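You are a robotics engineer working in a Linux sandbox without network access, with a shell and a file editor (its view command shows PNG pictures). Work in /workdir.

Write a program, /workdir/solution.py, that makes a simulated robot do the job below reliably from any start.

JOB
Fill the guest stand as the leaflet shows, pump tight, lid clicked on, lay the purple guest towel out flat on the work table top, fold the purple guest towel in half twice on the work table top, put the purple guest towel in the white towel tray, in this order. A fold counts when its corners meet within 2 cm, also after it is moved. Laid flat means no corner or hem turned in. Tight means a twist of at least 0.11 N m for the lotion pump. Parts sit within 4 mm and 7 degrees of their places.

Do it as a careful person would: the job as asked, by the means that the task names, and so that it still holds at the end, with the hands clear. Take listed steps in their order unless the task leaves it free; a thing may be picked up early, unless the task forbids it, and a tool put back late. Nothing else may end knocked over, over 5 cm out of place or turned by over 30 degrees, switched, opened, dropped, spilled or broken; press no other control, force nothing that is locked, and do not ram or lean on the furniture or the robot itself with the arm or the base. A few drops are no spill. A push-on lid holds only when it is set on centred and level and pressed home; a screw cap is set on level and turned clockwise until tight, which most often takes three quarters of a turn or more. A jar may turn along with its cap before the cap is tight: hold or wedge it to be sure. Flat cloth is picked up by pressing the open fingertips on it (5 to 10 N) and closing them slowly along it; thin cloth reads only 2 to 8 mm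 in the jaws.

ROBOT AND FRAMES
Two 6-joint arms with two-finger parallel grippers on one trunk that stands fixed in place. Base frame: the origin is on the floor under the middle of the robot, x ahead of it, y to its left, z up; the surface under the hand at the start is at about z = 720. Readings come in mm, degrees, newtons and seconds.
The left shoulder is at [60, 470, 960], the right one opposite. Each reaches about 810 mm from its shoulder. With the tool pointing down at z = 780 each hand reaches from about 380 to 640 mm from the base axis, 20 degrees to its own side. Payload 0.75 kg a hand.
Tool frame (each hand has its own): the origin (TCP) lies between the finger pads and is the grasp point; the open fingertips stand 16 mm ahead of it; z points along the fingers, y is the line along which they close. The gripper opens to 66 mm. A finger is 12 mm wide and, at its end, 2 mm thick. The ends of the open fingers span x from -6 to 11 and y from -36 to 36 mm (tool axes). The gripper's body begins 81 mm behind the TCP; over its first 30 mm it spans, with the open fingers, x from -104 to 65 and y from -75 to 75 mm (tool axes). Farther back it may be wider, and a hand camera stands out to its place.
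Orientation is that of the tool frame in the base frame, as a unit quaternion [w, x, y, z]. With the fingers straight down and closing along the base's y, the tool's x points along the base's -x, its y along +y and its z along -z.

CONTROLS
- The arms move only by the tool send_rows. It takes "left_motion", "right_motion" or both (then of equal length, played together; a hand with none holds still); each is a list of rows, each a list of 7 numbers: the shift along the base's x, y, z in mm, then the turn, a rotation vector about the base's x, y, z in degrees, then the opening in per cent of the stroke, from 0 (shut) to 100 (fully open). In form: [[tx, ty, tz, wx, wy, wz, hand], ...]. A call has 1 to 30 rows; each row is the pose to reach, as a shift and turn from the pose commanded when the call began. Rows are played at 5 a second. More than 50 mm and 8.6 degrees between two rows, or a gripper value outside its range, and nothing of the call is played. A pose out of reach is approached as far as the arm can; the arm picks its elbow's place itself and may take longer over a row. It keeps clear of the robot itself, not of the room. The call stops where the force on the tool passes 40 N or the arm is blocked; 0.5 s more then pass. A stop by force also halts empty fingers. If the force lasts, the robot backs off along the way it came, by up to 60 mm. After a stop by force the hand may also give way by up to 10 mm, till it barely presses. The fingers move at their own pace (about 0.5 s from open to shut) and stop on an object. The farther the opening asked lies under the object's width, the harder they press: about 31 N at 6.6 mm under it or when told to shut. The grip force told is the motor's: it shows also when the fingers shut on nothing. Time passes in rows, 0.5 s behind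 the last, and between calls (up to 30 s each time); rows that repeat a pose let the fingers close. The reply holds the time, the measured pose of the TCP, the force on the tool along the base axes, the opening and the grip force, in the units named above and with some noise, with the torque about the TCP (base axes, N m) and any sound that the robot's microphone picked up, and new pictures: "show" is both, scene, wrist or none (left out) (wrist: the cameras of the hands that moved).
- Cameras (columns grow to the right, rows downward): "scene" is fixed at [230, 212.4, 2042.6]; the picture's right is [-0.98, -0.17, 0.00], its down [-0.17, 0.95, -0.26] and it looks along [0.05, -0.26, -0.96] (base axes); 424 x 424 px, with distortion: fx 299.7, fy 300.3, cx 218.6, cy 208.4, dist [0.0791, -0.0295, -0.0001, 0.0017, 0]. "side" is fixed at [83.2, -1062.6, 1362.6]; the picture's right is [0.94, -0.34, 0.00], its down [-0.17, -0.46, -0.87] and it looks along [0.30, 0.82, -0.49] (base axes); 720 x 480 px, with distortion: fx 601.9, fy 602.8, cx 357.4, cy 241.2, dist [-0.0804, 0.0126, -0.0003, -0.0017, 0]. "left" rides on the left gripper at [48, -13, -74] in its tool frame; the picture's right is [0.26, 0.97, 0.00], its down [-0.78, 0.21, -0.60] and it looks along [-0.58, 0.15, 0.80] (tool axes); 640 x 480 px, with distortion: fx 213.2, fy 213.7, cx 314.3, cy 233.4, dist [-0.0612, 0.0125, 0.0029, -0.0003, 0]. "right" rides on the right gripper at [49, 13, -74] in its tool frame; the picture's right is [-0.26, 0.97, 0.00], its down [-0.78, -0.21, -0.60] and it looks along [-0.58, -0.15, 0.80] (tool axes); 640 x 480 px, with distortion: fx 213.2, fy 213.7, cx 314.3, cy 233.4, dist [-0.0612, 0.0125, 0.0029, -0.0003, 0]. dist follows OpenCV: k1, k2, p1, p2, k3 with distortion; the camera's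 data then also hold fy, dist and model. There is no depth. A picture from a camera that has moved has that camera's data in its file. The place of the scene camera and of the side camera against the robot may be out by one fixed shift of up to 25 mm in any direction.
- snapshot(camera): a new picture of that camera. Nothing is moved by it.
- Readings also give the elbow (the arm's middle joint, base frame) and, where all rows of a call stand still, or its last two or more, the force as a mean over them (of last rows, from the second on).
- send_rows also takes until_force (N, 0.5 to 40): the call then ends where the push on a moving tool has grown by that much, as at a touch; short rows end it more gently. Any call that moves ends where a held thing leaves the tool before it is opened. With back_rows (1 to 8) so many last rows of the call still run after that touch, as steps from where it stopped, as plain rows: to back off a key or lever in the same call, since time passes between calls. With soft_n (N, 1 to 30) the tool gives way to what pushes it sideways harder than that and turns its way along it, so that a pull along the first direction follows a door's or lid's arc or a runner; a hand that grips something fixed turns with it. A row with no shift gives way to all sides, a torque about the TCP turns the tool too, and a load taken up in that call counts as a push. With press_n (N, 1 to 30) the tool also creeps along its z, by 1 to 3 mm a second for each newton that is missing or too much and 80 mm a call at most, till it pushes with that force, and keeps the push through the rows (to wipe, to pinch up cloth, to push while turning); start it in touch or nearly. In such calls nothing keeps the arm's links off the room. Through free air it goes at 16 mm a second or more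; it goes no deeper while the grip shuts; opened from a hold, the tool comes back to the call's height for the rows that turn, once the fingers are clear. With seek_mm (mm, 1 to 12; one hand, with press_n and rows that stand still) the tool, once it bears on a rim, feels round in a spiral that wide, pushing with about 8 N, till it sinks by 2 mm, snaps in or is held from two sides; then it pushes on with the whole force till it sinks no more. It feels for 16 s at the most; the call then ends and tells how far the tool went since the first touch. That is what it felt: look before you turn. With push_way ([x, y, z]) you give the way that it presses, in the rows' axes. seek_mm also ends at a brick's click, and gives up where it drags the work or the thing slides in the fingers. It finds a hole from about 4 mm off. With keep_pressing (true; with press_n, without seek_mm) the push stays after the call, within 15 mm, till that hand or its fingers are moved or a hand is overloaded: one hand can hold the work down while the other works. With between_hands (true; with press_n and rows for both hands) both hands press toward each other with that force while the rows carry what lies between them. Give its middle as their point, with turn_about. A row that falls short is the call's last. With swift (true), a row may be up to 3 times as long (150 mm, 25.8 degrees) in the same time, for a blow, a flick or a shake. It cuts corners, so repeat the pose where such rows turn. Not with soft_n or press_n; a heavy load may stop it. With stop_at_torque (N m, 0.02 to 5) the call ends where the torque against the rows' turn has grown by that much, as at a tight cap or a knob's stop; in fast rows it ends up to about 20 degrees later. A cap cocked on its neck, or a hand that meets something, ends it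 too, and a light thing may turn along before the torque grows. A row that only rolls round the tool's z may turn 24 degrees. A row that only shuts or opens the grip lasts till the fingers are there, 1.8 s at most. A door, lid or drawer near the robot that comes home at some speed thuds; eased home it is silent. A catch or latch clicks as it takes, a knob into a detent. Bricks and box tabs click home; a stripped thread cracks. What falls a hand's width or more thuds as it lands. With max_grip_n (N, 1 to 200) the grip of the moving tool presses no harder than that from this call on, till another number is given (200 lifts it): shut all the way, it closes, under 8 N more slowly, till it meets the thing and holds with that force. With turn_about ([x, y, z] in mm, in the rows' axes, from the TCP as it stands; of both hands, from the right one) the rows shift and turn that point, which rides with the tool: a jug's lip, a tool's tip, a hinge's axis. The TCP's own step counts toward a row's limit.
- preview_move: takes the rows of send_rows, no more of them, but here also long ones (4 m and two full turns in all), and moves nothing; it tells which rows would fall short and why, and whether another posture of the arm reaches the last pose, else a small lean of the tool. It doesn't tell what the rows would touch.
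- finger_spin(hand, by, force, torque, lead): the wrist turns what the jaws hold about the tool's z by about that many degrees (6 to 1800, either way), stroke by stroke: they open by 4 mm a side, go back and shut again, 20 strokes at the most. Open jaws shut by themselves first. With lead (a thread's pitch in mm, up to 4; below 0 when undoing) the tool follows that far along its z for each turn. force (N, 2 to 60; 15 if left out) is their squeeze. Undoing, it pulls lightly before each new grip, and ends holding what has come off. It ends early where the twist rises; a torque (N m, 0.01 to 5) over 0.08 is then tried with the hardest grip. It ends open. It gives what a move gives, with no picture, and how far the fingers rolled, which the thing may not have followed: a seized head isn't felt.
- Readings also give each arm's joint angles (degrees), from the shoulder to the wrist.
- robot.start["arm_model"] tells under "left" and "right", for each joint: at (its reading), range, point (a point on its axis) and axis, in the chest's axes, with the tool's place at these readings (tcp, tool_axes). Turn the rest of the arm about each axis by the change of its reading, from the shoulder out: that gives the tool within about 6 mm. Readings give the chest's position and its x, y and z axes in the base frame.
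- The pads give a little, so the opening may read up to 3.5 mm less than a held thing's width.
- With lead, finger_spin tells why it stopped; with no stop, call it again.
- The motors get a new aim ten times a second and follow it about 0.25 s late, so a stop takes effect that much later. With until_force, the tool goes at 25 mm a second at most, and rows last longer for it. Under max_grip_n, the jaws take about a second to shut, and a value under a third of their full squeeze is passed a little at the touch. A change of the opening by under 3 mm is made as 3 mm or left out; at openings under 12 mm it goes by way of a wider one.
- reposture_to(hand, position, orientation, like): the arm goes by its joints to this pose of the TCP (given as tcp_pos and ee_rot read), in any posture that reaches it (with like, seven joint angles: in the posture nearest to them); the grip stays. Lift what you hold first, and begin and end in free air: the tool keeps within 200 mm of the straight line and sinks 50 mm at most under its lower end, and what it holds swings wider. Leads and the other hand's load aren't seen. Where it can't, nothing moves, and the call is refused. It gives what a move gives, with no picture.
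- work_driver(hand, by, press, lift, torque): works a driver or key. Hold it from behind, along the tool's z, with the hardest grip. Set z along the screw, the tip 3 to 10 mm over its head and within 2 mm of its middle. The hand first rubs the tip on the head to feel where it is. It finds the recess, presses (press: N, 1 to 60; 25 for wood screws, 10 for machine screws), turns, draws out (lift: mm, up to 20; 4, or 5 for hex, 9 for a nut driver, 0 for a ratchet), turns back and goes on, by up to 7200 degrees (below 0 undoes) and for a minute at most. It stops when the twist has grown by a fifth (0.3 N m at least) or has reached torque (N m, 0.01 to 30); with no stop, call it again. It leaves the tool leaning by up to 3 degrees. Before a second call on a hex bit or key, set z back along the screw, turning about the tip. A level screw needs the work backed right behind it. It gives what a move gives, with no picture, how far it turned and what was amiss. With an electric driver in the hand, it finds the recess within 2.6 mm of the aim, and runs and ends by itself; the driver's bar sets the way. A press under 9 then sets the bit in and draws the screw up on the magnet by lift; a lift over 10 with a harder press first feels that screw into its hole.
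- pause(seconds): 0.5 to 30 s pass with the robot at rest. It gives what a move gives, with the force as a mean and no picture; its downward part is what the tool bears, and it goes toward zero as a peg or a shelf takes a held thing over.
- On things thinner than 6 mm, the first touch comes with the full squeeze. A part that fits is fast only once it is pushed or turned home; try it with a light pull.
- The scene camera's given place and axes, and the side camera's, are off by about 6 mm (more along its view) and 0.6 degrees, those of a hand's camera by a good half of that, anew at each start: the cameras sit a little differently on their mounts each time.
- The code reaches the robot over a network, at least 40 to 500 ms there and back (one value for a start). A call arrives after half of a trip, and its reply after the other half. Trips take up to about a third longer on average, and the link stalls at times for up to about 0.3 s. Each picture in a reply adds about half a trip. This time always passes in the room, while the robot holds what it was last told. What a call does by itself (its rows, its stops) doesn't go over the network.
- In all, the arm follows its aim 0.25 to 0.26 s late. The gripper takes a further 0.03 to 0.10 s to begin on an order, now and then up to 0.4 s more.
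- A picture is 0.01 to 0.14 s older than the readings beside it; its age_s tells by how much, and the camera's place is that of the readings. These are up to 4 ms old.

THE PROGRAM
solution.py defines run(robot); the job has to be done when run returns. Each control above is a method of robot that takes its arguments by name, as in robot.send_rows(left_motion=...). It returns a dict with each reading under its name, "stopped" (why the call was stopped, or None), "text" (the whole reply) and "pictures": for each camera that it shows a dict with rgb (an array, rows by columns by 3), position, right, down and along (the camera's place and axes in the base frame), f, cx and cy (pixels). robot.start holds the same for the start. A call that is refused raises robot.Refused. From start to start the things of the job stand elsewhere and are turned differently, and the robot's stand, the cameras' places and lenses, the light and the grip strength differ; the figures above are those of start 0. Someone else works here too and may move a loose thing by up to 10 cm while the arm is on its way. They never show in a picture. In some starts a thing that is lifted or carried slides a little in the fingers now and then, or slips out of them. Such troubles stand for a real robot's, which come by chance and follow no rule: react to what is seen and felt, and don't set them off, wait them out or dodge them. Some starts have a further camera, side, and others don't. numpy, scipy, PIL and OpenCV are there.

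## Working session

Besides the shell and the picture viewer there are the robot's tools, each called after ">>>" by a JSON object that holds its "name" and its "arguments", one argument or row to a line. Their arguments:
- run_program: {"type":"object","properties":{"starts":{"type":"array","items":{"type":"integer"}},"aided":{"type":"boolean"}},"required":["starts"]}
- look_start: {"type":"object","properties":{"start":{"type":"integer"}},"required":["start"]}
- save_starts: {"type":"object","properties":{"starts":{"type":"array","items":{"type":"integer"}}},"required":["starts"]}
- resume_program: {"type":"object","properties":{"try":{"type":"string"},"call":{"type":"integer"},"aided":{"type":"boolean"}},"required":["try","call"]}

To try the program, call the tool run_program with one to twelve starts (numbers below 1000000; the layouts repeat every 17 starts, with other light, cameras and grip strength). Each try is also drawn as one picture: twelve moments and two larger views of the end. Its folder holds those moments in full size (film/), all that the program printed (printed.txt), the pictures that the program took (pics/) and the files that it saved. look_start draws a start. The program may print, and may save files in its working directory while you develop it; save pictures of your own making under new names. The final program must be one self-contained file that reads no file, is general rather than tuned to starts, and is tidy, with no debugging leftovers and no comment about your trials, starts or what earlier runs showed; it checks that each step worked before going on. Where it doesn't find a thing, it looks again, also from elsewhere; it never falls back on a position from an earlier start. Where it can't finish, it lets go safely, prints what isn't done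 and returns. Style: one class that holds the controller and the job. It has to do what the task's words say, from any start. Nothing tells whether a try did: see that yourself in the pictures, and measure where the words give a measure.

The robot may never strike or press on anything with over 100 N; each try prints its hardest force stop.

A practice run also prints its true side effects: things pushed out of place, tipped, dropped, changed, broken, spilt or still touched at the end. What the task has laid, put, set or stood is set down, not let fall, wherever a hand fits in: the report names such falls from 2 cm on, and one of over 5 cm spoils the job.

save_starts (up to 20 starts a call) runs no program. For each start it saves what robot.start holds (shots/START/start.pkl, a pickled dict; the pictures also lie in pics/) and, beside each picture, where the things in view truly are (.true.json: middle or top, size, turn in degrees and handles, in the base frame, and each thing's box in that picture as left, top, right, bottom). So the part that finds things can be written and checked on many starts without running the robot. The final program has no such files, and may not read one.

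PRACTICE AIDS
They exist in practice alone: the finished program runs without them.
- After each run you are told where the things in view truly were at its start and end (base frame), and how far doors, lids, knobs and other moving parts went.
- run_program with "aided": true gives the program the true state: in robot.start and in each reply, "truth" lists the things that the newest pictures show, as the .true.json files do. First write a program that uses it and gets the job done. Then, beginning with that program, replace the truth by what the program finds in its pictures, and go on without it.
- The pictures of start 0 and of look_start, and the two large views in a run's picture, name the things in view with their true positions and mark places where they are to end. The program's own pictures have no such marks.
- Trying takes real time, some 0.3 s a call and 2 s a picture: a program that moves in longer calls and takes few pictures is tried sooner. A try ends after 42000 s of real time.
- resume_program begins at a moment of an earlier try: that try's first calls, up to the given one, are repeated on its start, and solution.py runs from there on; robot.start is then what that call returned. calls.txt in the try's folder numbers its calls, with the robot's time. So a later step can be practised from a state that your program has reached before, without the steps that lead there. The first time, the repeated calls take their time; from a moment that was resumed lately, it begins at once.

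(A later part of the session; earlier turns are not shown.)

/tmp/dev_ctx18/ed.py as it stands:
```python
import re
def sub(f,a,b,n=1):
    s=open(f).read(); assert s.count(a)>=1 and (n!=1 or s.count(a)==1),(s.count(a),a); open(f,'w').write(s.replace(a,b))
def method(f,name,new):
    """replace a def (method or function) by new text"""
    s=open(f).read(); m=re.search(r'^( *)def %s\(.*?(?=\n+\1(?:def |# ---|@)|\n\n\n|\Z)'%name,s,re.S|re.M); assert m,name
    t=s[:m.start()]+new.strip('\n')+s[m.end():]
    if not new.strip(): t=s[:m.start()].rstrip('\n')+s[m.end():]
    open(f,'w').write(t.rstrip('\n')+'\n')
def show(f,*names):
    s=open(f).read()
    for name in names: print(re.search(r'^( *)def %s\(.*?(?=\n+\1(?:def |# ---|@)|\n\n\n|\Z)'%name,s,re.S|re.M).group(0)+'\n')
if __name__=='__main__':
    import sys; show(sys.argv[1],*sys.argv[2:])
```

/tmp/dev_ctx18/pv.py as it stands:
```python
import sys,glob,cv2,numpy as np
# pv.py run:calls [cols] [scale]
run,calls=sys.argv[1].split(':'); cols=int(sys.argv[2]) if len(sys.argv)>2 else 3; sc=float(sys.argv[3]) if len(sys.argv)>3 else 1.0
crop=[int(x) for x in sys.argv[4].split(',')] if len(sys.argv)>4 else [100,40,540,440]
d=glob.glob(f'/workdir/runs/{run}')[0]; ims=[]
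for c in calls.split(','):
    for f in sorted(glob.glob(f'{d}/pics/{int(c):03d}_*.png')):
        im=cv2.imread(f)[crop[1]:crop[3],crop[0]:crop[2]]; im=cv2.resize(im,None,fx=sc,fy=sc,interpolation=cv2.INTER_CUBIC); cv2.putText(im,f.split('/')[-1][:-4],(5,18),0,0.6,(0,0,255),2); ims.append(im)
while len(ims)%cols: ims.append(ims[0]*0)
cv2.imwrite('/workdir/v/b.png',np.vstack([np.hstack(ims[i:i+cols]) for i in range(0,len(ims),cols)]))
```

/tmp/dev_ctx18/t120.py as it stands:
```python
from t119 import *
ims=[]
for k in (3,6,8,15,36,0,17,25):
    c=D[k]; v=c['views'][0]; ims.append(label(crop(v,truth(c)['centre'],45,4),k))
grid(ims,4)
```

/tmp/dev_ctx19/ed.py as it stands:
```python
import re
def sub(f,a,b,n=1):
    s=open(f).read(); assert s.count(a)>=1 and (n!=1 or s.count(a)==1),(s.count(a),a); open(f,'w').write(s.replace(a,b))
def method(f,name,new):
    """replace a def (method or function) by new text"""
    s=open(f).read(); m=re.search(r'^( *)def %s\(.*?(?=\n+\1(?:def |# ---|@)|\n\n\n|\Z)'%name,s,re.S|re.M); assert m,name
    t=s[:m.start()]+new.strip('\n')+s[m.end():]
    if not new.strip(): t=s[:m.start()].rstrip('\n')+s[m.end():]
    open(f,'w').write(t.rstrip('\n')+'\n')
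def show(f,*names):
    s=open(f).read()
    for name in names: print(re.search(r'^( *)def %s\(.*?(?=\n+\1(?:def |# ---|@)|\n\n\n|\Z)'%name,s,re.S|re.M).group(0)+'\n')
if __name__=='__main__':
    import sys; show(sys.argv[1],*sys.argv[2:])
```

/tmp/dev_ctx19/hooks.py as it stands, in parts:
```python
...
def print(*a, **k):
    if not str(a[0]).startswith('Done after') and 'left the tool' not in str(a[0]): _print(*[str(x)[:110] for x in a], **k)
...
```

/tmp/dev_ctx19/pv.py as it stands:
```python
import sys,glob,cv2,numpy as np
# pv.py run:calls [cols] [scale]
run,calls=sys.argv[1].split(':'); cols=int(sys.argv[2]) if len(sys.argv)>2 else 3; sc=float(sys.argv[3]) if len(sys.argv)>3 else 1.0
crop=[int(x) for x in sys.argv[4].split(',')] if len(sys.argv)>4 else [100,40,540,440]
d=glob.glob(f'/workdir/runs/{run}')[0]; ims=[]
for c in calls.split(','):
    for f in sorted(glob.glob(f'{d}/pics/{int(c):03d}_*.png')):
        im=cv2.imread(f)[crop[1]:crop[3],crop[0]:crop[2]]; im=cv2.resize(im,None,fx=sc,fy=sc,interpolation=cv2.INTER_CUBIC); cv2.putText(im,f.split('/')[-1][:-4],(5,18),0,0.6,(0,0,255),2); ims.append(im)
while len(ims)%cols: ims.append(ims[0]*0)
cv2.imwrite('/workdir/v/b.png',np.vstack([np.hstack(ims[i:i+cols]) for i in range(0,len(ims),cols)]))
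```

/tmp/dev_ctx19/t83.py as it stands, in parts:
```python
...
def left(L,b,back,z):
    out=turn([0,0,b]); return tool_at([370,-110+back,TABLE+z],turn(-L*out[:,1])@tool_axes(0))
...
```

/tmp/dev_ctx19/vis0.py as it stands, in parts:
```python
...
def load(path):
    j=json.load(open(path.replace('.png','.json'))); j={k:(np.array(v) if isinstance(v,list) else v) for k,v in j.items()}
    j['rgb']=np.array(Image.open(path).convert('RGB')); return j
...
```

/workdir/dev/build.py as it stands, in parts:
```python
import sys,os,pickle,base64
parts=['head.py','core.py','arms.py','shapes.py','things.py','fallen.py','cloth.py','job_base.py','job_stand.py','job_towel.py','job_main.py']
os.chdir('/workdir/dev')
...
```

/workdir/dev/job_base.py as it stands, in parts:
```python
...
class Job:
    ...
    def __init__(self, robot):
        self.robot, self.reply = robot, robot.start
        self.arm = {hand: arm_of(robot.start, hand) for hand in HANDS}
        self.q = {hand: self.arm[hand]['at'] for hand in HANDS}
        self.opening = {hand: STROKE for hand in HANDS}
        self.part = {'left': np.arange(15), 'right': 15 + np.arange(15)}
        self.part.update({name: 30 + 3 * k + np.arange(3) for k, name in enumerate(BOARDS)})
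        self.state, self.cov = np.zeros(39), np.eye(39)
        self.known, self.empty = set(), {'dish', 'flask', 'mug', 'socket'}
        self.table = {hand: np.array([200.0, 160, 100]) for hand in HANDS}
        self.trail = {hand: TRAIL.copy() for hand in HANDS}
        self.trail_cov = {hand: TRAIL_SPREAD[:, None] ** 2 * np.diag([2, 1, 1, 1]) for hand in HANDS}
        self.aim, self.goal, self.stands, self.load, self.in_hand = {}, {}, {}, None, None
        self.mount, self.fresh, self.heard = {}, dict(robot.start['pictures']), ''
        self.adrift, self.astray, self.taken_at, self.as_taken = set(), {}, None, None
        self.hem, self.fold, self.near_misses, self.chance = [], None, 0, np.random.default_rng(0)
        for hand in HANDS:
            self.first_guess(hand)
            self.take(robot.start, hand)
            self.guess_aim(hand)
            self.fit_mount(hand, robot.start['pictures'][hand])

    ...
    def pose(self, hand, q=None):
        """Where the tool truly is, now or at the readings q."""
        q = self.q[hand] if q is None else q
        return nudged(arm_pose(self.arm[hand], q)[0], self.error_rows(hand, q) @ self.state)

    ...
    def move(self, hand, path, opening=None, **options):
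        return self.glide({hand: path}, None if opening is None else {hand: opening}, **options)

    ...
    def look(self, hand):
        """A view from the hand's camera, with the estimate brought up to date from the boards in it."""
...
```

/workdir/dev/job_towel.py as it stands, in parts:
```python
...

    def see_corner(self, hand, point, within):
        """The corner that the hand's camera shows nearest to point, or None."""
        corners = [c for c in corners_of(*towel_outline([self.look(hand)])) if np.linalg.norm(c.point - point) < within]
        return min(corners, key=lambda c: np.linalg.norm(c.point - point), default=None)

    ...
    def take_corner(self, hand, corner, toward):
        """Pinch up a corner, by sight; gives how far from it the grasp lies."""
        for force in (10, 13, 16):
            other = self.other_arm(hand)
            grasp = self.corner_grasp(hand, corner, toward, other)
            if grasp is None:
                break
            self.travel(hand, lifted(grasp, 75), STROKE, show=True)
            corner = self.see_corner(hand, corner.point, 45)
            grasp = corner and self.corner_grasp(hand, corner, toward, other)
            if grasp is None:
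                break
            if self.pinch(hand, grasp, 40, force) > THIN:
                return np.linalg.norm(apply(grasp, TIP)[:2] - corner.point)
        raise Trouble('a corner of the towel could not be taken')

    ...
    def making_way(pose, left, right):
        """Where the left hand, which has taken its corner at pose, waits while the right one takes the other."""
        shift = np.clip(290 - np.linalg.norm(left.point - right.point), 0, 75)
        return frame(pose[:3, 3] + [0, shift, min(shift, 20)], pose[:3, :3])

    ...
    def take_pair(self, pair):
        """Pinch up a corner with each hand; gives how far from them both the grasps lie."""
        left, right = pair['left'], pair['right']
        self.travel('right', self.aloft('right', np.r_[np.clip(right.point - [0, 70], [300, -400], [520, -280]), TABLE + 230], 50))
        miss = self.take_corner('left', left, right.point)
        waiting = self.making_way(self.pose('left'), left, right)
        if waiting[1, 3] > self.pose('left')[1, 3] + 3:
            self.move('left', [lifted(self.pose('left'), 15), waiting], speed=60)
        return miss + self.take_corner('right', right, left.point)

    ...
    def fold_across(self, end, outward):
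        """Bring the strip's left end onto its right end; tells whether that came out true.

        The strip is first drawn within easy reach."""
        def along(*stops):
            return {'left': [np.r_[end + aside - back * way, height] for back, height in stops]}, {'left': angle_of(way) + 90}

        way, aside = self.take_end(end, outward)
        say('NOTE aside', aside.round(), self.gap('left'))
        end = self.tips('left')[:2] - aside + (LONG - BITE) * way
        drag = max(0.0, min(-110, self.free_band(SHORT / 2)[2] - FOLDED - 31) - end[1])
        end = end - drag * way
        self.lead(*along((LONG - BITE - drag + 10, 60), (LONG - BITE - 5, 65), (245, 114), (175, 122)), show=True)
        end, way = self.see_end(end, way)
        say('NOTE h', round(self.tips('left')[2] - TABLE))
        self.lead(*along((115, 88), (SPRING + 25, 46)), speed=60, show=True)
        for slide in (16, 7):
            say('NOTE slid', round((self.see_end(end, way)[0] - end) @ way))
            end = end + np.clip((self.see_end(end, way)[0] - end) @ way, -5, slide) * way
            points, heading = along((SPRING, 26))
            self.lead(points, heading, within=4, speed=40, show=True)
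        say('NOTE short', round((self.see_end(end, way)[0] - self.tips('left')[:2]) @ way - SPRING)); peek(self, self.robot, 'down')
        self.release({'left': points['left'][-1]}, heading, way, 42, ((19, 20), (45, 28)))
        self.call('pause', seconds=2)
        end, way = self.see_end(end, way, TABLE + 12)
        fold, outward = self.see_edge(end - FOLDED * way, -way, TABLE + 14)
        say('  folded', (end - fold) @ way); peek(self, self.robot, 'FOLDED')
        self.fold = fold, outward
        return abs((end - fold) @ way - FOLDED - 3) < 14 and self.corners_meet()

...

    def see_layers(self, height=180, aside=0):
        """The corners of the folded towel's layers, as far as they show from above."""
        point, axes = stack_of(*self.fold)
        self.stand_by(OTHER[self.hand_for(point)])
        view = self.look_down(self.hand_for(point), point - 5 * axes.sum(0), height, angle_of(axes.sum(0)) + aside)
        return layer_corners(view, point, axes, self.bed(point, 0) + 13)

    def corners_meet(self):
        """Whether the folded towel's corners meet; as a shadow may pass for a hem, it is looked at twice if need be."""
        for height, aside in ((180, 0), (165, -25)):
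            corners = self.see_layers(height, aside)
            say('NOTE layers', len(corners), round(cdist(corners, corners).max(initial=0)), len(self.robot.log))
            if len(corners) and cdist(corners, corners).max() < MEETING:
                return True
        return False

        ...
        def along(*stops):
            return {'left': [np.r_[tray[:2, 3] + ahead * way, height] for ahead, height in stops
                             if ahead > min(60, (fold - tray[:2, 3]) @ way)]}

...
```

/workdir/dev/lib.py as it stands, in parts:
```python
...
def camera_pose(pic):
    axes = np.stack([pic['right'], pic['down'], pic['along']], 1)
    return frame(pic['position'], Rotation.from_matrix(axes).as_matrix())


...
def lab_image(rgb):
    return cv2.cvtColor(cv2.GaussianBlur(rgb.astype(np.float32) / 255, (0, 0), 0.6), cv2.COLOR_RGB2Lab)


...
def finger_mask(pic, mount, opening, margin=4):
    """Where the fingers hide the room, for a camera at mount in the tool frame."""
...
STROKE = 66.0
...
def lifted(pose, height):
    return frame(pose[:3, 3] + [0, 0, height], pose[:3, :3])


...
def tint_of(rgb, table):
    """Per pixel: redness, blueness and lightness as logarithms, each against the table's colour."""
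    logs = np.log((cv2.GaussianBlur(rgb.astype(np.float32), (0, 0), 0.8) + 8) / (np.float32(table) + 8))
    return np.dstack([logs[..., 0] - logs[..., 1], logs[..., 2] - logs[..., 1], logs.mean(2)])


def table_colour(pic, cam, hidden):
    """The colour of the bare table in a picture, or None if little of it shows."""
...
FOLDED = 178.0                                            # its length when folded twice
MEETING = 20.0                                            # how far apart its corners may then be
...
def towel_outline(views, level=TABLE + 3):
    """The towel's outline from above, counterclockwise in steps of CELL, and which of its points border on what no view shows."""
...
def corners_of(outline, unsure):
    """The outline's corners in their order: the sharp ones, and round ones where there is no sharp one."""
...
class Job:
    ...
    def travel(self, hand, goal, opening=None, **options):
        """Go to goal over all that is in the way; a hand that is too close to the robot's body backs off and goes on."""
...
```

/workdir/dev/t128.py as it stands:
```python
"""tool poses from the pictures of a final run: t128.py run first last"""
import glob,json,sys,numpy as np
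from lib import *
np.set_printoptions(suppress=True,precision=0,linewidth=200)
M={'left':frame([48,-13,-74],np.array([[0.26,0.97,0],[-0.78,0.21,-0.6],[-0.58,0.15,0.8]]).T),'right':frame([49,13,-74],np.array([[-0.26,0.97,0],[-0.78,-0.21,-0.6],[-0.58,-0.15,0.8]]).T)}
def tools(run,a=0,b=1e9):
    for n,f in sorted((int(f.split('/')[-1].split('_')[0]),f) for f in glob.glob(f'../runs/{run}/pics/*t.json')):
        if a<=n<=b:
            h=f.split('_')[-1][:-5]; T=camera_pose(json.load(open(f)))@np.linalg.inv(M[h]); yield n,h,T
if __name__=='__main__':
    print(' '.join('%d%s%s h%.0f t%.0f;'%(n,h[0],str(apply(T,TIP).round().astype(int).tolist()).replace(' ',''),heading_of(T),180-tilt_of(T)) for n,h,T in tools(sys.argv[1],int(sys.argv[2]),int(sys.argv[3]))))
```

View /workdir/v/b.png

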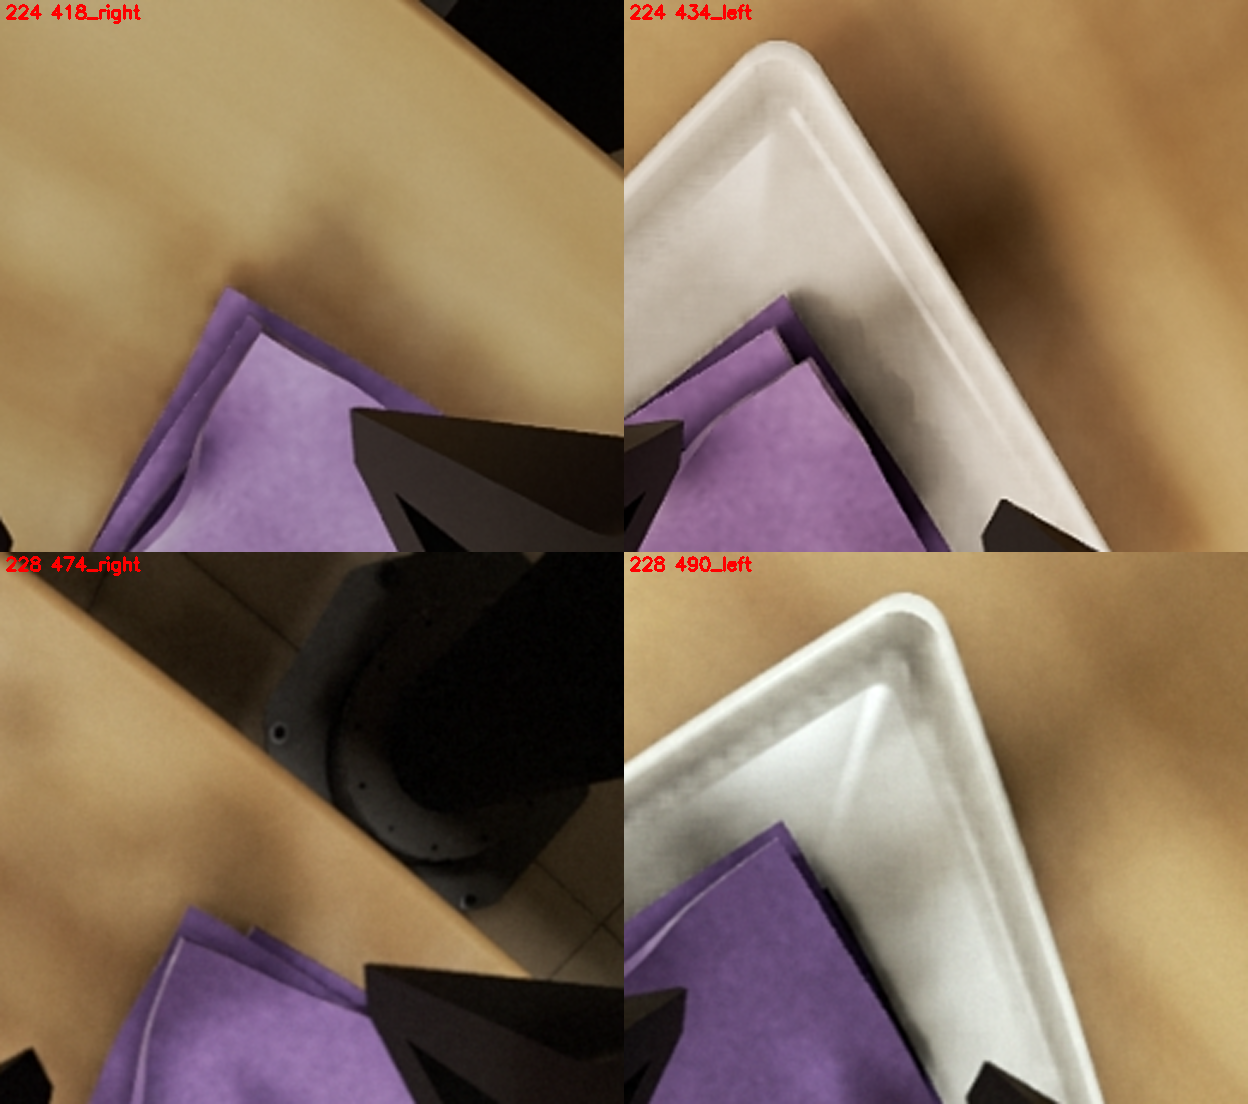

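```bash
cd /workdir/dev; cat /tmp/t126.out; cat t120.py | head -30; cat > t129.py <<'E'
import glob,re,numpy as np
from scipy.spatial.distance import cdist
R=[]
for f in sorted(glob.glob('../runs/05[6-8]*/log.txt')):
    kind=None
    for l in open(f):
        m=re.match(r'(FOLDED|TRAY) SPREAD (\S+) (\d+) \S+ (\[\[.*?\]\])',l)
        if m: kind=m[1]; c=np.array(eval(m[4]),float); first=True
        m=re.match(r'NOTE layers (\d+) (\d+)',l)
        if m and kind:
            d=cdist(c[:,:2],c[:,:2]); pair=max(d[0,1],d[1,2],d[2,3],d[3,0])
            if first: R.append([kind,int(m[2]),None,round(d.max()),round(pair)])
            else: R[-1][2]=int(m[2])
            first=False
for k in ('FOLDED','TRAY'): print(k,' '.join('%s/%s:%d(%d)'%tuple(r[1:]) for r in sorted((r for r in R if r[0]==k),key=lambda r:min(r[1],r[2] or 99))).replace('/None',''))
E
python t129.py
```

```text
[ 324. -526.  725.] .
.
import glob,re,sys,numpy as np
np.set_printoptions(suppress=True,precision=1,linewidth=200)
YAW={0:-85,1:-89,2:-58,3:-99,4:-85,5:-123,8:-73,9:-78,10:-73,11:-93,12:-101,13:-92,14:-103,15:-73,16:-86}
def layers(c,yaw=0):
    c=np.array(c,float); b=c[:,2].argmin()
    # own corners: long edges are 0-1 and 2-3
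    order=[b,{0:3,3:0,1:2,2:1}[b],{0:2,2:0,1:3,3:1}[b],{0:1,1:0,2:3,3:2}[b]]
    d=c[order]-c[b]; a=np.radians(yaw)
    u=np.array([np.sin(a),-np.cos(a)]); v=np.array([-np.cos(a),-np.sin(a)])
    return np.r_[d[1:,:2]@u,d[1:,:2]@v,d[1:,2]]
if __name__=='__main__':
  F=[];T=[];D=[]
  for r in sys.argv[1:]:
    for f in sorted(glob.glob('../runs/%s*/log.txt'%r)):
        s=int(f.split('start')[1].split('/')[0]); last=None
        for l in open(f):
            m=re.match(r'(FOLDED|TRAY) SPREAD (\S+) (\d+) \S+ (\[\[.*?\]\])',l)
            if not m: continue
            if m[1]=='FOLDED':
                last=layers(eval(m[4])); F.append(last); print(f[8:-8],'F',m[2],last.round())
            elif s%17 in YAW:
                t=layers(eval(m[4]),YAW[s%17]+90); T.append(t); D.append(t-last); print(' '*11,'T',m[2],t.round())
  for n,A in (('F',F),('T',T),('T-F',D)):
    A=np.array(A); med=np.median(A,0); print(n,len(A),'med',med,'mad',1.48*np.median(abs(A-med),0))
FOLDED 2:14(14) 3:8(5) 4:11(9) 21/4:19(19) 8:18(13) 9:12(10) 9:12(12) 10:13(13) 13:12(12) 13:11(7) 13:10(10) 20/13:19(18) 14:13(13) 14:12(12) 14:12(11) 15:15(11) 15:14(8) 15:13(13) 15:13(13) 15:46(46) 15:16(16) 15:10(10) 16:19(13) 16:12(11) 16:15(11) 16:13(8) 17:15(13) 17:11(11) 17:13(10) 23/18:11(10) 18:14(13) 20/18:18(14) 19:18(15) 20:17(17) 20:14(14) 21/20:18(18) 25/20:18(18) 22/21:25(25) 22/21:16(16) 22/24:18(12) 22/22:21(21) 23/22:17(17) 22/22:17(17) 30/25:16(16) 26/27:24(24) 27/27:31(31) 29/41:26(26) 30/31:27(27) 38/36:71(71) 37/37:35(34) 39/40:37(37) 45/46:39(39) 48/51:15(12)
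TRAY 2:12(11) 4:6(6) 8:16(16) 9:9(9) 9:7(7) 9:9(9) 10:21(17) 11:13(13) 11:15(9) 29/13:15(15) 14:14(11) 14:11(11) 14:12(10) 15:12(12) 15:14(14) 15:11(9) 16:15(15) 17:10(10) 18:13(13) 18:15(13) 24/19:19(15) 20:16(16) 21/20:17(14) 24/22:19(19) 32/29:27(27) 35/32:29(29) 33/36:30(26)
```

```bash
cd /workdir/dev; python t128.py 067_start226 300 520; echo; python t128.py 067_start231 285 380; sleep 120; cat /tmp/t126.out
```

```text
300l[503,-49,799] h-42 t33; 302r[343,-95,979] h-1 t12; 303r[408,-56,985] h-1 t2; 306l[316,11,797] h-25 t3; 308l[313,24,721] h-21 t2; 310l[317,28,740] h-21 t2; 312r[506,-51,798] h8 t14; 320r[347,-97,979] h-2 t12; 321r[432,-75,986] h-2 t8; 322r[502,27,794] h13 t38; 325r[510,28,725] h25 t37; 327r[507,33,746] h26 t37; 336r[345,-233,814] h87 t1; 337r[349,-95,979] h-2 t12; 338r[464,-76,1002] h0 t24; 339r[412,-40,993] h24 t9; 341l[364,-35,798] h-68 t6; 344l[367,-18,720] h-64 t3; 346l[362,-23,743] h-64 t3; 348r[356,-256,798] h85 t2; 355r[348,-95,979] h-2 t12; 357r[396,-72,987] h-2 t9; 359l[361,44,800] h-91 t2; 361l[365,60,721] h-94 t1; 363l[360,59,740] h-94 t2; 365r[294,-165,799] h61 t2; 373r[348,-95,981] h-2 t12; 374r[451,-80,999] h0 t24; 375r[393,-55,987] h23 t8; 376r[478,58,796] h31 t34; 377r[351,-93,977] h-2 t11; 378r[453,-81,1005] h0 t24; 379r[393,-54,984] h23 t8; 380r[478,59,798] h32 t34; 382r[486,52,725] h33 t33; 384r[486,52,745] h34 t33; 393r[333,-245,798] h87 t5; 394r[349,-94,978] h-2 t12; 395r[413,-73,992] h-2 t9; 398l[419,-30,792] h-179 t20; 402r[349,-95,979] h-2 t12; 403r[411,-71,991] h-2 t9; 406l[418,-29,794] h171 t15; 409r[347,-94,978] h-2 t12; 410r[409,-71,988] h-2 t8; 411r[360,-257,801] h58 t1; 412r[350,-94,977] h-2 t12; 413r[410,-73,992] h-2 t9; 414r[360,-258,801] h58 t1; 417r[330,-248,738] h46 t1; 419r[330,-250,759] h46 t1; 427r[349,-233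,812] h87 t2; 428r[349,-95,976] h-2 t12; 430r[403,-250,983] h-2 t12; 432l[434,5,801] h-105 t11; 436l[426,12,723] h-123 t13; 438l[427,13,742] h-123 t13; 440r[319,-124,799] h4 t2; 442r[326,-120,728] h18 t1; 444r[330,-118,748] h18 t0; 455l[286,1,732] h-26 t2; 455r[370,-258,739] h68 t1; 457l[269,-4,808] h-26 t3; 457r[364,-263,817] h67 t1; 459r[351,-92,980] h-2 t12; 460r[397,-68,989] h-2 t8; 461r[539,-347,977] h23 t12; 463l[418,36,797] h-54 t2; 465l[422,41,724] h-54 t1; 467l[415,36,741] h-54 t1; 469r[557,-251,793] h119 t2; 472r[557,-249,724] h147 t1; 474r[557,-247,748] h147 t1; 481l[292,81,728] h-86 t2; 481r[288,-235,735] h87 t1; 482l[281,79,730] h-87 t3; 482r[284,-236,734] h88 t1; 484l[275,78,813] h-87 t2; 484r[275,-234,814] h88 t1; 486r[348,-92,979] h-1 t12; 487r[418,-73,990] h-2 t9; 489r[291,23,983] h23 t8; 491l[474,84,801] h-84 t2; 494l[473,98,724] h-81 t1; 496l[472,93,744] h-81 t0; 497r[469,-246,800] h84 t2; 499r[470,-245,725] h83 t1; 501r[471,-242,745] h83 t1; 509l[288,91,727] h-86 t3; 509r[287,-250,734] h87 t1; 512l[275,89,814] h-87 t2; 512r[275,-244,815] h88 t1; 514r[349,-92,978] h-1 t12; 515r[452,-59,987] h-2 t8; 517l[511,83,796] h-82 t10; 519l[514,87,724] h-82 t8;

286r[408,-181,802] h74 t3; 288r[409,-176,725] h75 t2; 291r[413,-177,746] h74 t1; 304l[309,78,724] h-91 t2; 304r[307,-254,734] h84 t3; 306l[305,80,730] h-90 t2; 306r[308,-253,734] h84 t2; 308l[296,80,812] h-90 t2; 308r[297,-251,815] h85 t3; 310r[381,-98,979] h-3 t13; 311r[459,-79,984] h-3 t8; 313l[304,85,796] h-54 t2; 315l[310,91,720] h-59 t2; 317l[307,88,739] h-59 t2; 320r[510,-17,795] h17 t21; 322r[500,9,727] h63 t26; 324r[499,8,745] h63 t26; 332l[303,-29,729] h-30 t2; 332r[392,-254,738] h64 t2; 334l[295,-33,813] h-29 t2; 334r[374,-255,813] h65 t3; 336r[380,-98,976] h-3 t13; 337r[504,-90,999] h-2 t23; 338r[454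,-51,989] h22 t9; 340l[554,80,801] h-170 t26; 343l[560,77,727] h-170 t27; 345l[554,73,741] h-171 t27; 346r[288,-35,802] h-7 t3; 348r[290,-35,727] h-10 t2; 350r[293,-36,746] h-10 t2; 360l[308,69,729] h-90 t2; 360r[310,-243,733] h84 t2; 362l[295,70,812] h-90 t2; 362r[298,-240,815] h85 t2; 364r[380,-98,975] h-3 t13; 365r[469,-76,987] h-3 t9; 367l[513,93,798] h-84 t6; 369l[522,89,723] h-85 t8; 372l[518,86,739] h-86 t8; 373r[520,-258,800] h82 t3; 375r[522,-247,725] h83 t2; 377r[523,-245,746] h83 t2;
[ 324. -526.  725.] .
.
13 mug [ 326. -488.]      13 flask [ 261. -472.]    13 pot [ 266. -533.]      13 dish [ 325. -415.]     13 lid [ 324. -526.]      13 soap [ 260. -415.]     
|                 |       |        . . . . .|       |.                |       |                 |       |                 |       |        . . . . .|       
|                 |       |        . . . .  |       |.                |       |                 |       |                 |       |        . . . . .|       
|                 |       |      . . .      |       |.                |       |                 |       |                 |       |        . . . . .|       
|                 |       |      . . .      |       |. .         .    |       |                 |       |                 |       |        . . . . .|       
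|      . . . .    |       |        . .      |       |. . . . . . .    |       |        . . . .  |       |. . . . .        |       |        . . . . .|       
|      . . .      |       |      . . .      |       |. . . . . . .    |       |          . . .  |       |. . . . .        |       |        . . . . .|       
|                 |       |      . . . .    |       |. . . . . . .    |       |              . .|       |. . . . . .      |       |        . . . . .|       
|                 |       |                 |       |                 |       |              . .|       |. . . . . . .    |       |                 |       
|                 |       |                 |       |                 |       |                .|       |  . . . . . .    |       |                 |       
4 mug [ 316. -406.]       4 flask [ 250. -395.]     4 pot [ 260. -455.]       4 dish [ 309. -333.]      4 lid [ 317. -444.]       4 soap [ 244. -338.]      
|                 |       |        . . . .  |       |.                |       |                 |       |                 |       |        . . . . .|       
|                 |       |        . . .    |       |.                |       |                 |       |                 |       |        . . . . .|       
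|                 |       |      . . .      |       |.                |       |                 |       |                 |       |        . . . . .|       
|                 |       |      . . .      |       |. .       . .    |       |                 |       |                 |       |        . . . . .|       
|      . . . .    |       |        . .      |       |. . . . . . .    |       |        . . . .  |       |. . . . .        |       |        . . . . .|       
|      . . .      |       |        . .      |       |. . . . . . .    |       |            . .  |       |. . . . .        |       |        . . . . .|       
|                 |       |      . . . .    |       |. . . . . . .    |       |              . .|       |. . . . . .      |       |        . . . . .|       
|                 |       |  .              |       |. . . .          |       |                .|       |. . . . . . . .  |       |                 |       
|                 |       |                 |       |                 |       |                .|       |  . . . . . . .  |       |                 |       
```

```bash
cd /workdir/dev; cat > t130.py <<'E'
from t128 import *
import lib; lib.say=lambda *a:None
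from PIL import Image
def view(run,n,h,gap=66):
    f=f'../runs/{run}/pics/{n:03d}_{h}'; pic=json.load(open(f+'.json')); pic['rgb']=np.array(Image.open(f+'.png').convert('RGB'))
    cam=camera_pose(pic); m=finger_mask(pic,M[h],gap); col=table_colour(pic,cam,m)
    return SimpleNamespace(pic=pic,cam=cam,lab=lab_image(pic['rgb']),hidden=m,covered=m,hand=h,tint=tint_of(pic['rgb'],np.array([200.,160,100]) if col is None else col))
if __name__=='__main__':
    for n in (303,312,339,348,357,365):
        o,u=towel_outline([view('067_start226',n,'right')]); print(n,[(c.point,round(c.angle)) for c in corners_of(o,u)])
E
python t130.py; python pv.py 067_start226:312,348,365 3 0.8 0,0,640,480
```

```text
303 [(array([ 274., -183.]), 84), (array([503., -48.]), 73), (array([346.,  10.]), 105), (array([322.,  21.]), 105)]
312 [(array([504.,  16.]), 111)]
339 [(array([526.,  40.]), 87), (array([468.,  47.]), 108), (array([453.,  49.]), 56), (array([343., -19.]), 59)]
348 []
357 [(array([ 263., -176.]), 65), (array([541.,  35.]), 86), (array([466.,  57.]), 116), (array([354.,  67.]), 67)]
365 []
```

View /workdir/v/b.png

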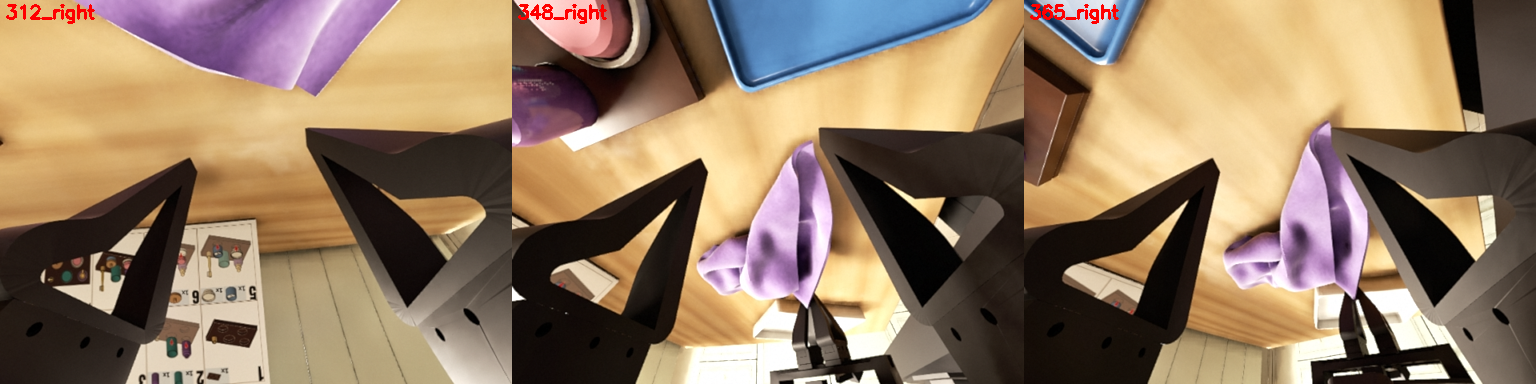

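```bash
cd /workdir/dev; cat > /tmp/p19e.py <<'E'
from ed import *
sub('job_towel.py',"np.clip(290 - np.linalg.norm(left.point - right.point), 0, 75)","np.clip(275 - np.linalg.norm(left.point - right.point), 0, 70)")
method('job_towel.py','see_corner','''    def see_corner(self, hand, point, grasp):
        """From over a grasp, the corner that the hand's camera shows nearest to point, or None."""
        for height, within in ((75, 45), (125, 60)):
            self.travel(hand, lifted(grasp, height), STROKE, show=True)
            corners = [c for c in corners_of(*towel_outline([self.look(hand)])) if np.linalg.norm(c.point - point) < within]
            if corners:
                return min(corners, key=lambda c: np.linalg.norm(c.point - point))
        return None''')
sub('job_towel.py',"""            self.travel(hand, lifted(grasp, 75), STROKE, show=True)
            corner = self.see_corner(hand, corner.point, 45)
""","""            corner = self.see_corner(hand, corner.point, grasp)
""")
sub('job_towel.py','''"""Pinch up a corner with each hand; gives how far from them both the grasps lie."""''','''"""Pinch up a corner with each hand; gives how far from them both the grasps lie. The first may drag the other along."""''')
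sub('job_towel.py',"""        if waiting[1, 3] > self.pose('left')[1, 3] + 3:
            self.move('left', [lifted(self.pose('left'), 15), waiting], speed=60)
""","""        shift = waiting[:2, 3] - self.pose('left')[:2, 3]
        if shift[1] > 3:
            self.move('left', [lifted(self.pose('left'), 15), waiting], speed=60)
            right = SimpleNamespace(**{**vars(right), 'point': right.point + 0.6 * shift})
""")
method('job_towel.py','corners_meet','''    def corners_meet(self):
        """Whether the folded towel's corners meet, by two views. As one may lie hidden, the first folds have to do so with room to spare."""
        views = [self.see_layers(height, aside) for height, aside in ((180, 0), (165, -25))]
        spreads = [cdist(corners, corners).max() for corners in views if len(corners)]
        print(f"The towel's corners are seen {np.mean(spreads):.0f} mm apart." if spreads else "The towel's corners were not seen.")
        return bool(spreads) and np.mean(spreads) < MEETING - max(0, 5 - self.folds)''')
sub('job_towel.py',"        self.fold = fold, outward\n","        self.fold, self.folds = (fold, outward), self.folds + 1\n")
sub('job_towel.py',"def see_layers(self, height=180, aside=0)","def see_layers(self, height, aside)")
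sub('job_base.py',"self.hem, self.fold, self.near_misses, self.chance = [], None, 0, np","self.hem, self.fold, self.folds, self.near_misses, self.chance = [], None, 0, 0, np")
E
PYTHONPATH=. python /tmp/p19e.py; grep -n "see_corner\|see_layers" job_*.py; python build.py final; python dry.py 0 4 13; python dry2.py 0 1 13 2>&1 | grep -v NOTE; time timeout 400 python t107.py $(cd ../runs; ls -d 058_start*) | head
```

```text
job_towel.py:40:    def see_corner(self, hand, point, grasp):
job_towel.py:141:            corner = self.see_corner(hand, corner.point, grasp)
job_towel.py:490:    def see_layers(self, height, aside):
job_towel.py:499:        views = [self.see_layers(height, aside) for height, aside in ((180, 0), (165, -25))]
unused top []
unused methods ['__init__']
unknown attrs []
fit_mount unused ['c']
0 340 brush:j4=85 | pot:L8 | dish:clr-1 | lid:L7
4 343 brush:j4=86 | pot:p15,clr2,L8 | dish:clr-2 | lid:L7
13 345 brush:j4=73 | pot:L8 | dish:clr-2 | lid:L7 | soap:p17
0 [254. -70.] 32.55764119219941 361.9979003818523
The towel's corners are seen 7 mm apart.
True
The towel's corners are seen 7 mm apart.
{'left': array([494.,  30.]), 'right': array([ 294., -160.])} 32.55764119219941
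ok 436.19999999999993 6.673627468
1 [254. -60.] 32.55764119219941 362.00198055575544
The towel's corners are seen 7 mm apart.
True
The towel's corners are seen 7 mm apart.
{'left': array([494.,  40.]), 'right': array([ 294., -150.])} 32.55764119219941
ok 449.0 6.834251808
13 [ 254. -182.] 32.55764119219941 362.00671838248184
The towel's corners are seen 7 mm apart.
True
The towel's corners are seen 7 mm apart.
{'left': array([294., -82.]), 'right': array([ 294., -272.])} 32.55764119219941
ok 436.4 7.095560258000001
221 193 194 0
058_start85 243 [[33.0, inf, 31.0], [33.0, inf, 31.0]]
058_start89 314 [[32.0, 33.0, 33.0, 53.0, inf, 30.0, 32.0, 32.0], [32.0, 33.0, 33.0, 33.0, inf, 30.0, 32.0, 32.0]]
058_start92 235 [[inf, 31.0, inf], [inf, 31.0, 33.0]]
real	0m36.396s
user	1m2.557s
sys	0m2.442s
```

```bash
cd /workdir/dev; grep -h -A1 "^check soap" ../runs/05[489]*/log.txt ../runs/06[1-5]*/log.txt | grep "^check" | cut -c1-150 | head -70; grep -h "^STAND" ../runs/061*/log.txt | head -3; python ed.py job_stand.py insert pressing face_nozzle
```

```text
check soap [ 1.3 -0.7  0.1] 0.51 TRUE soap [-34.  41.  29.] tilt 0 yaw -105.0
check soap [ 1.   0.2 -0.2] 0.88 TRUE soap [-32.  43.  29.] tilt 0 yaw -100.0
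check soap [-0.6  0.3 -0.1] 0.79 TRUE soap [-34.  41.  29.] tilt 0 yaw -104.0
check soap [-0.   0.1 -0. ] 0.79 TRUE soap [-34.  42.  29.] tilt 0 yaw -89.0
check soap [-1.   0.3  0.1] 0.79 TRUE soap [-34.  42.  29.] tilt 0 yaw -75.0
check soap [-0.8  0.6  0.1] 0.65 TRUE soap [-35.  42.  29.] tilt 0 yaw -100.0
check soap [ 0.2 -1.4  0.1] 0.5 TRUE soap [-35.  42.  29.] tilt 0 yaw -89.0
check soap [-1.5 -0.4  0.1] 0.79 TRUE soap [-35.  42.  29.] tilt 0 yaw -88.0
check soap [ 0.8 -0.6  0.2] 0.53 TRUE soap [-36.  41.  29.] tilt 0 yaw -100.0
check soap [-0.1 -0.6  0.1] 0.53 TRUE soap [-38.  40.  29.] tilt 0 yaw -101.0
check soap [-0.3 -1.   0.2] 0.59 TRUE soap [-36.  42.  29.] tilt 0 yaw -107.0
check soap [ 0.6 -0.4  0.1] 0.54 TRUE soap [-35.  41.  29.] tilt 0 yaw -100.0
check soap [ 0.3 -0.1  0.1] 0.51 TRUE soap [-34.  42.  29.] tilt 0 yaw -100.0
check soap [-0.  -0.1  0. ] 0.76 TRUE soap [-36.  41.  29.] tilt 0 yaw -101.0
check soap [0.2 1.6 0.2] 0.7 TRUE soap [-34.  43.  29.] tilt 0 yaw -100.0
check soap [-0.6 -1.6  0.1] 0.65 TRUE soap [-35.  40.  29.] tilt 0 yaw -90.0
check soap [0.7 0.  0.2] 0.74 TRUE soap [-34.  42.  29.] tilt 0 yaw -104.0
check soap [-0.3 -0.4  0.1] 0.59 TRUE soap [-34.  41.  29.] tilt 0 yaw -105.0
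check soap [0.2 1.1 0.2] 0.71 TRUE soap [-34.  43.  29.] tilt 0 yaw -98.0
check soap [-0.3  1.4 -0.2] 0.85 TRUE soap [-33.  43.  29.] tilt 0 yaw -75.0
check soap [ 1.5  1.4 -0.2] 0.88 TRUE soap [-32.  43.  29.] tilt 0 yaw -100.0
check soap [-0.4 -0.   0.2] 0.74 TRUE soap [-35.  42.  29.] tilt 0 yaw -99.0
check soap [ 0.4  0.1 -0.1] 0.82 TRUE soap [-34.  42.  29.] tilt 0 yaw -89.0
check soap [-0.3  1.6  0.1] 0.53 TRUE soap [-36.  43.  29.] tilt 0 yaw -91.0
check soap [-1.2 -0.5 -0.1] 0.79 TRUE soap [-34.  41.  29.] tilt 0 yaw -90.0
check soap [ 0.7 -1.3  0.1] 0.76 TRUE soap [-33.  40.  29.] tilt 0 yaw -134.0
check soap [-0.9  0.   0. ] 0.85 TRUE soap [-34.  42.  29.] tilt 0 yaw -100.0
check soap [-2.   1.5 -0.2] 0.88 TRUE soap [-35.  43.  29.] tilt 0 yaw -104.0
check soap [0.5 1.  0.1] 0.79 TRUE soap [-33.  42.  29.] tilt 0 yaw -101.0
check soap [ 1.   0.8 -0. ] 0.88 TRUE soap [-32.  42.  29.] tilt 0 yaw -101.0
check soap [-0.5  0.6 -0.1] 0.91 TRUE soap [-34.  43.  29.] tilt 0 yaw -100.0
check soap [ 1.4  1.1 -0.2] 0.85 TRUE soap [-32.  42.  29.] tilt 0 yaw -101.0
check soap [2.3 1.4 0. ] 0.91 TRUE soap [-32.  43.  29.] tilt 0 yaw -100.0
check again [ 1.5  0.7 -0. ] 0.71
check soap [-0.2 -1.2 -0.3] 0.91 TRUE soap [-34.  41.  29.] tilt 0 yaw 109.0
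check soap [ 0.1  1.1 -0.1] 0.85 TRUE soap [-33.  43.  29.] tilt 0 yaw -87.0
check soap [-1.2 -0.6  0. ] 0.65 TRUE soap [-36.  41.  29.] tilt 0 yaw -89.0
check soap [-0.2  0.7 -0.1] 0.88 TRUE soap [-33.  43.  29.] tilt 0 yaw -75.0
check soap [-0.7 -0.4  0.1] 0.86 TRUE soap [-35.  41.  29.] tilt 0 yaw -100.0
check soap [0.2 0.6 0.1] 0.49 TRUE soap [-34.  42.  29.] tilt 0 yaw -96.0
check soap [ 0.8 -0.2 -0.2] 0.94 TRUE soap [-32.  41.  29.] tilt 0 yaw -99.0
check soap [ 0.8 -0.1  0.1] 0.47 TRUE soap [-36.  42.  29.] tilt 0 yaw -100.0
check soap [-0.1  0.3  0.1] 0.74 TRUE soap [-34.  43.  29.] tilt 0 yaw -100.0
check soap [ 1.1  0.4 -0.1] 0.91 TRUE soap [-31.  42.  29.] tilt 0 yaw -89.0
check soap [ 1.2  2.3 -0.3] 0.91 TRUE soap [-31.  45.  29.] tilt 0 yaw 118.0
check again [1.5 2.5 0.1] 0.91
check soap [ 2.1  1.8 -0. ] 0.87 TRUE soap [-31.  44.  29.] tilt 0 yaw 128.0
check again [2.1 1.5 0.1] 0.85
check soap [-1.2  0.1  0.1] 0.74 TRUE soap [-34.  43.  29.] tilt 0 yaw -65.0
check soap [ 0.7 -0.8  0.1] 0.5 TRUE soap [-34.  42.  29.] tilt 0 yaw -104.0
check soap [ 0.6  0.6 -0.1] 0.74 TRUE soap [-33.  42.  29.] tilt 0 yaw -100.0
check soap [ 0.8 -0.4  0.1] 0.69 TRUE soap [-33.  43.  29.] tilt 0 yaw -100.0
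check soap [-1.5 -0.6  0.1] 0.85 TRUE soap [-35.  42.  29.] tilt 0 yaw -100.0
check soap [-1.4  0.5  0. ] 0.94 TRUE soap [-33.  42.  29.] tilt 0 yaw 116.0
check soap [-2.1 -0.4 -0. ] 0.82 TRUE soap [-35.  41.  29.] tilt 0 yaw -95.0
check soap [-0.5  0.9 -0. ] 0.79 TRUE soap [-34.  42.  29.] tilt 0 yaw -99.0
check soap [ 0.6 -0.1  0. ] 0.89 TRUE soap [-32.  42.  29.] tilt 0 yaw -105.0
check soap [ 0.4 -1.   0.1] 0.4 TRUE soap [-36.  43.  29.] tilt 0 yaw -98.0
check again [-1.7 -0.1  0. ] 1.0
check soap [-0.5  1.   0. ] 0.8 TRUE soap [-34.  42.  29.] tilt 0 yaw -99.0
check soap [-0.6 -0.7 -0. ] 0.44 TRUE soap [-36.  44.  29.] tilt 0 yaw -89.0
check soap [ 1.2  0.6 -0.1] 0.85 TRUE soap [-32.  43.  29.] tilt 0 yaw 125.0
check soap [-1.1  0.  -0. ] 0.85 TRUE soap [-34.  41.  29.] tilt 0 yaw -88.0
STAND ['mug [29. -2. 10.] tilt 0 yaw -88.0', 'flask [30. 71. 10.] tilt 0 yaw -127.0', 'pot [-31. -52.  10.] tilt 0 yaw -38.0', 'dish [-34.  41.  10.] tilt 0 yaw -89.0', 'soap [-36.  41.  29.] tilt 0 yaw -89.0', 'pump [25. 71. 43.] tilt 0 yaw -93.0', 'lid [-31. -52.  42.] tilt 0 yaw 40.0', 'brush [ 36. -77.  10.] tilt 0 yaw -90.0']
STAND ['mug [29. -3. 10.] tilt 0 yaw -86.0', 'flask [31. 70. 10.] tilt 0 yaw -39.0', 'pot [-31. -51.  10.] tilt 0 yaw 63.0', 'dish [-34.  41.  10.] tilt 0 yaw -85.0', 'soap [-33.  43.  29.] tilt 0 yaw -75.0', 'pump [26. 70. 43.] tilt 0 yaw -92.0', 'lid [-31. -51.  42.] tilt 0 yaw -2.0', 'brush [ 35. -77.  10.] tilt 0 yaw -90.0']
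STAND ['mug [28. -3. 10.] tilt 0 yaw -90.0', 'flask [30. 71. 10.] tilt 0 yaw -167.0', 'pot [-32. -52.  10.] tilt 0 yaw 160.0', 'dish [-33.  42.  10.] tilt 0 yaw -93.0', 'soap [-35.  41.  29.] tilt 0 yaw -100.0', 'pump [25. 71. 43.] tilt 0 yaw -90.0', 'lid [-32. -52.  42.] tilt 0 yaw -6.0', 'brush [ 35. -77.  10.] tilt 0 yaw -90.0']
    def insert(self, place, depth, heading, within=0.7, under=None, force=2.5, probe=1.5, straight=8):
        """Lower the load onto place(), which lies by depth under the rim that it has to pass.

        The camera tells distance poorly, so further tries lie by probe nearer and farther;
        after so many straight tries the load is hooked in."""
        for count, shift in enumerate((0, -1, 1, 0, -2, 2, -1, 1)[:straight + 4]):
            def seat(rise=0.0):
                return place() + (count < straight) * shift * probe * turn([0, 0, heading])[:, 0] + [0, 0, rise]

            if count < straight:
                self.align(lambda: seat(depth + 4), heading, within, under)
                self.lower(seat(max(-2, depth - 8)), heading)
            else:
                self.align(lambda: seat(depth + 7), heading, 1.2)
                self.hook(seat(depth), heading, -1)
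            say('  lowered', self.load_foot()[2] - seat(depth - 8)[2], self.load_foot() - seat(), self.reply['right_force'])
            if self.load_foot()[2] < seat(depth - 3.5)[2]:
                self.lower(self.pressing('right', seat(), force), heading)
                say('  seated', self.load_foot() - seat(), self.reply['right_force'])
                if self.load_foot()[2] < seat(min(5, depth / 2))[2]:
                    return
            self.move('right', lifted(self.pose('right'), seat(depth + 7)[2] - self.load_foot()[2]), speed=40, show=True)
        raise Trouble(f'the {self.load} would not go into its place')

    def pressing(self, hand, point, force):
        """Where to aim so that the arm presses straight down on point with about that force; it is softer at long reach."""
        stiffness = 0.8 * (490 / np.clip(self.reach(hand, point), 390, 620)) ** 2.2
        return point - force / stiffness * (turn([0, 0, self.bearing(hand, point)]) @ [0.47, 0, 1])

    def face_nozzle(self):
        """Turn the flask in its well, clockwise by the pump, until the nozzle points to the front as in the leaflet."""
        def turn_from(nozzle):
            return (nozzle - heading_of(self.board('stand')) - 180 + 25) % 360 - 25

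        middle = self.bearing('right', self.where('flask'))
        for within in (5, 6, 8, 12, 20):
            by = turn_from(BEARINGS[self.see_pump().argmax()])
            say('  nozzle off', by)
            if abs(by) < within:
                return
            heading, nozzle = self.take_head(middle + min(158, by / 2 + 90))
            foot, by = self.load_foot(), min(turn_from(nozzle) + 2, heading - middle + 160)
            self.move('right', [self.holding(foot, heading - a) for a in np.linspace(0, by, int(2 + abs(by) / 10))], touch=True)
            self.let_go()
        print('The nozzle may not point to the front.')
```

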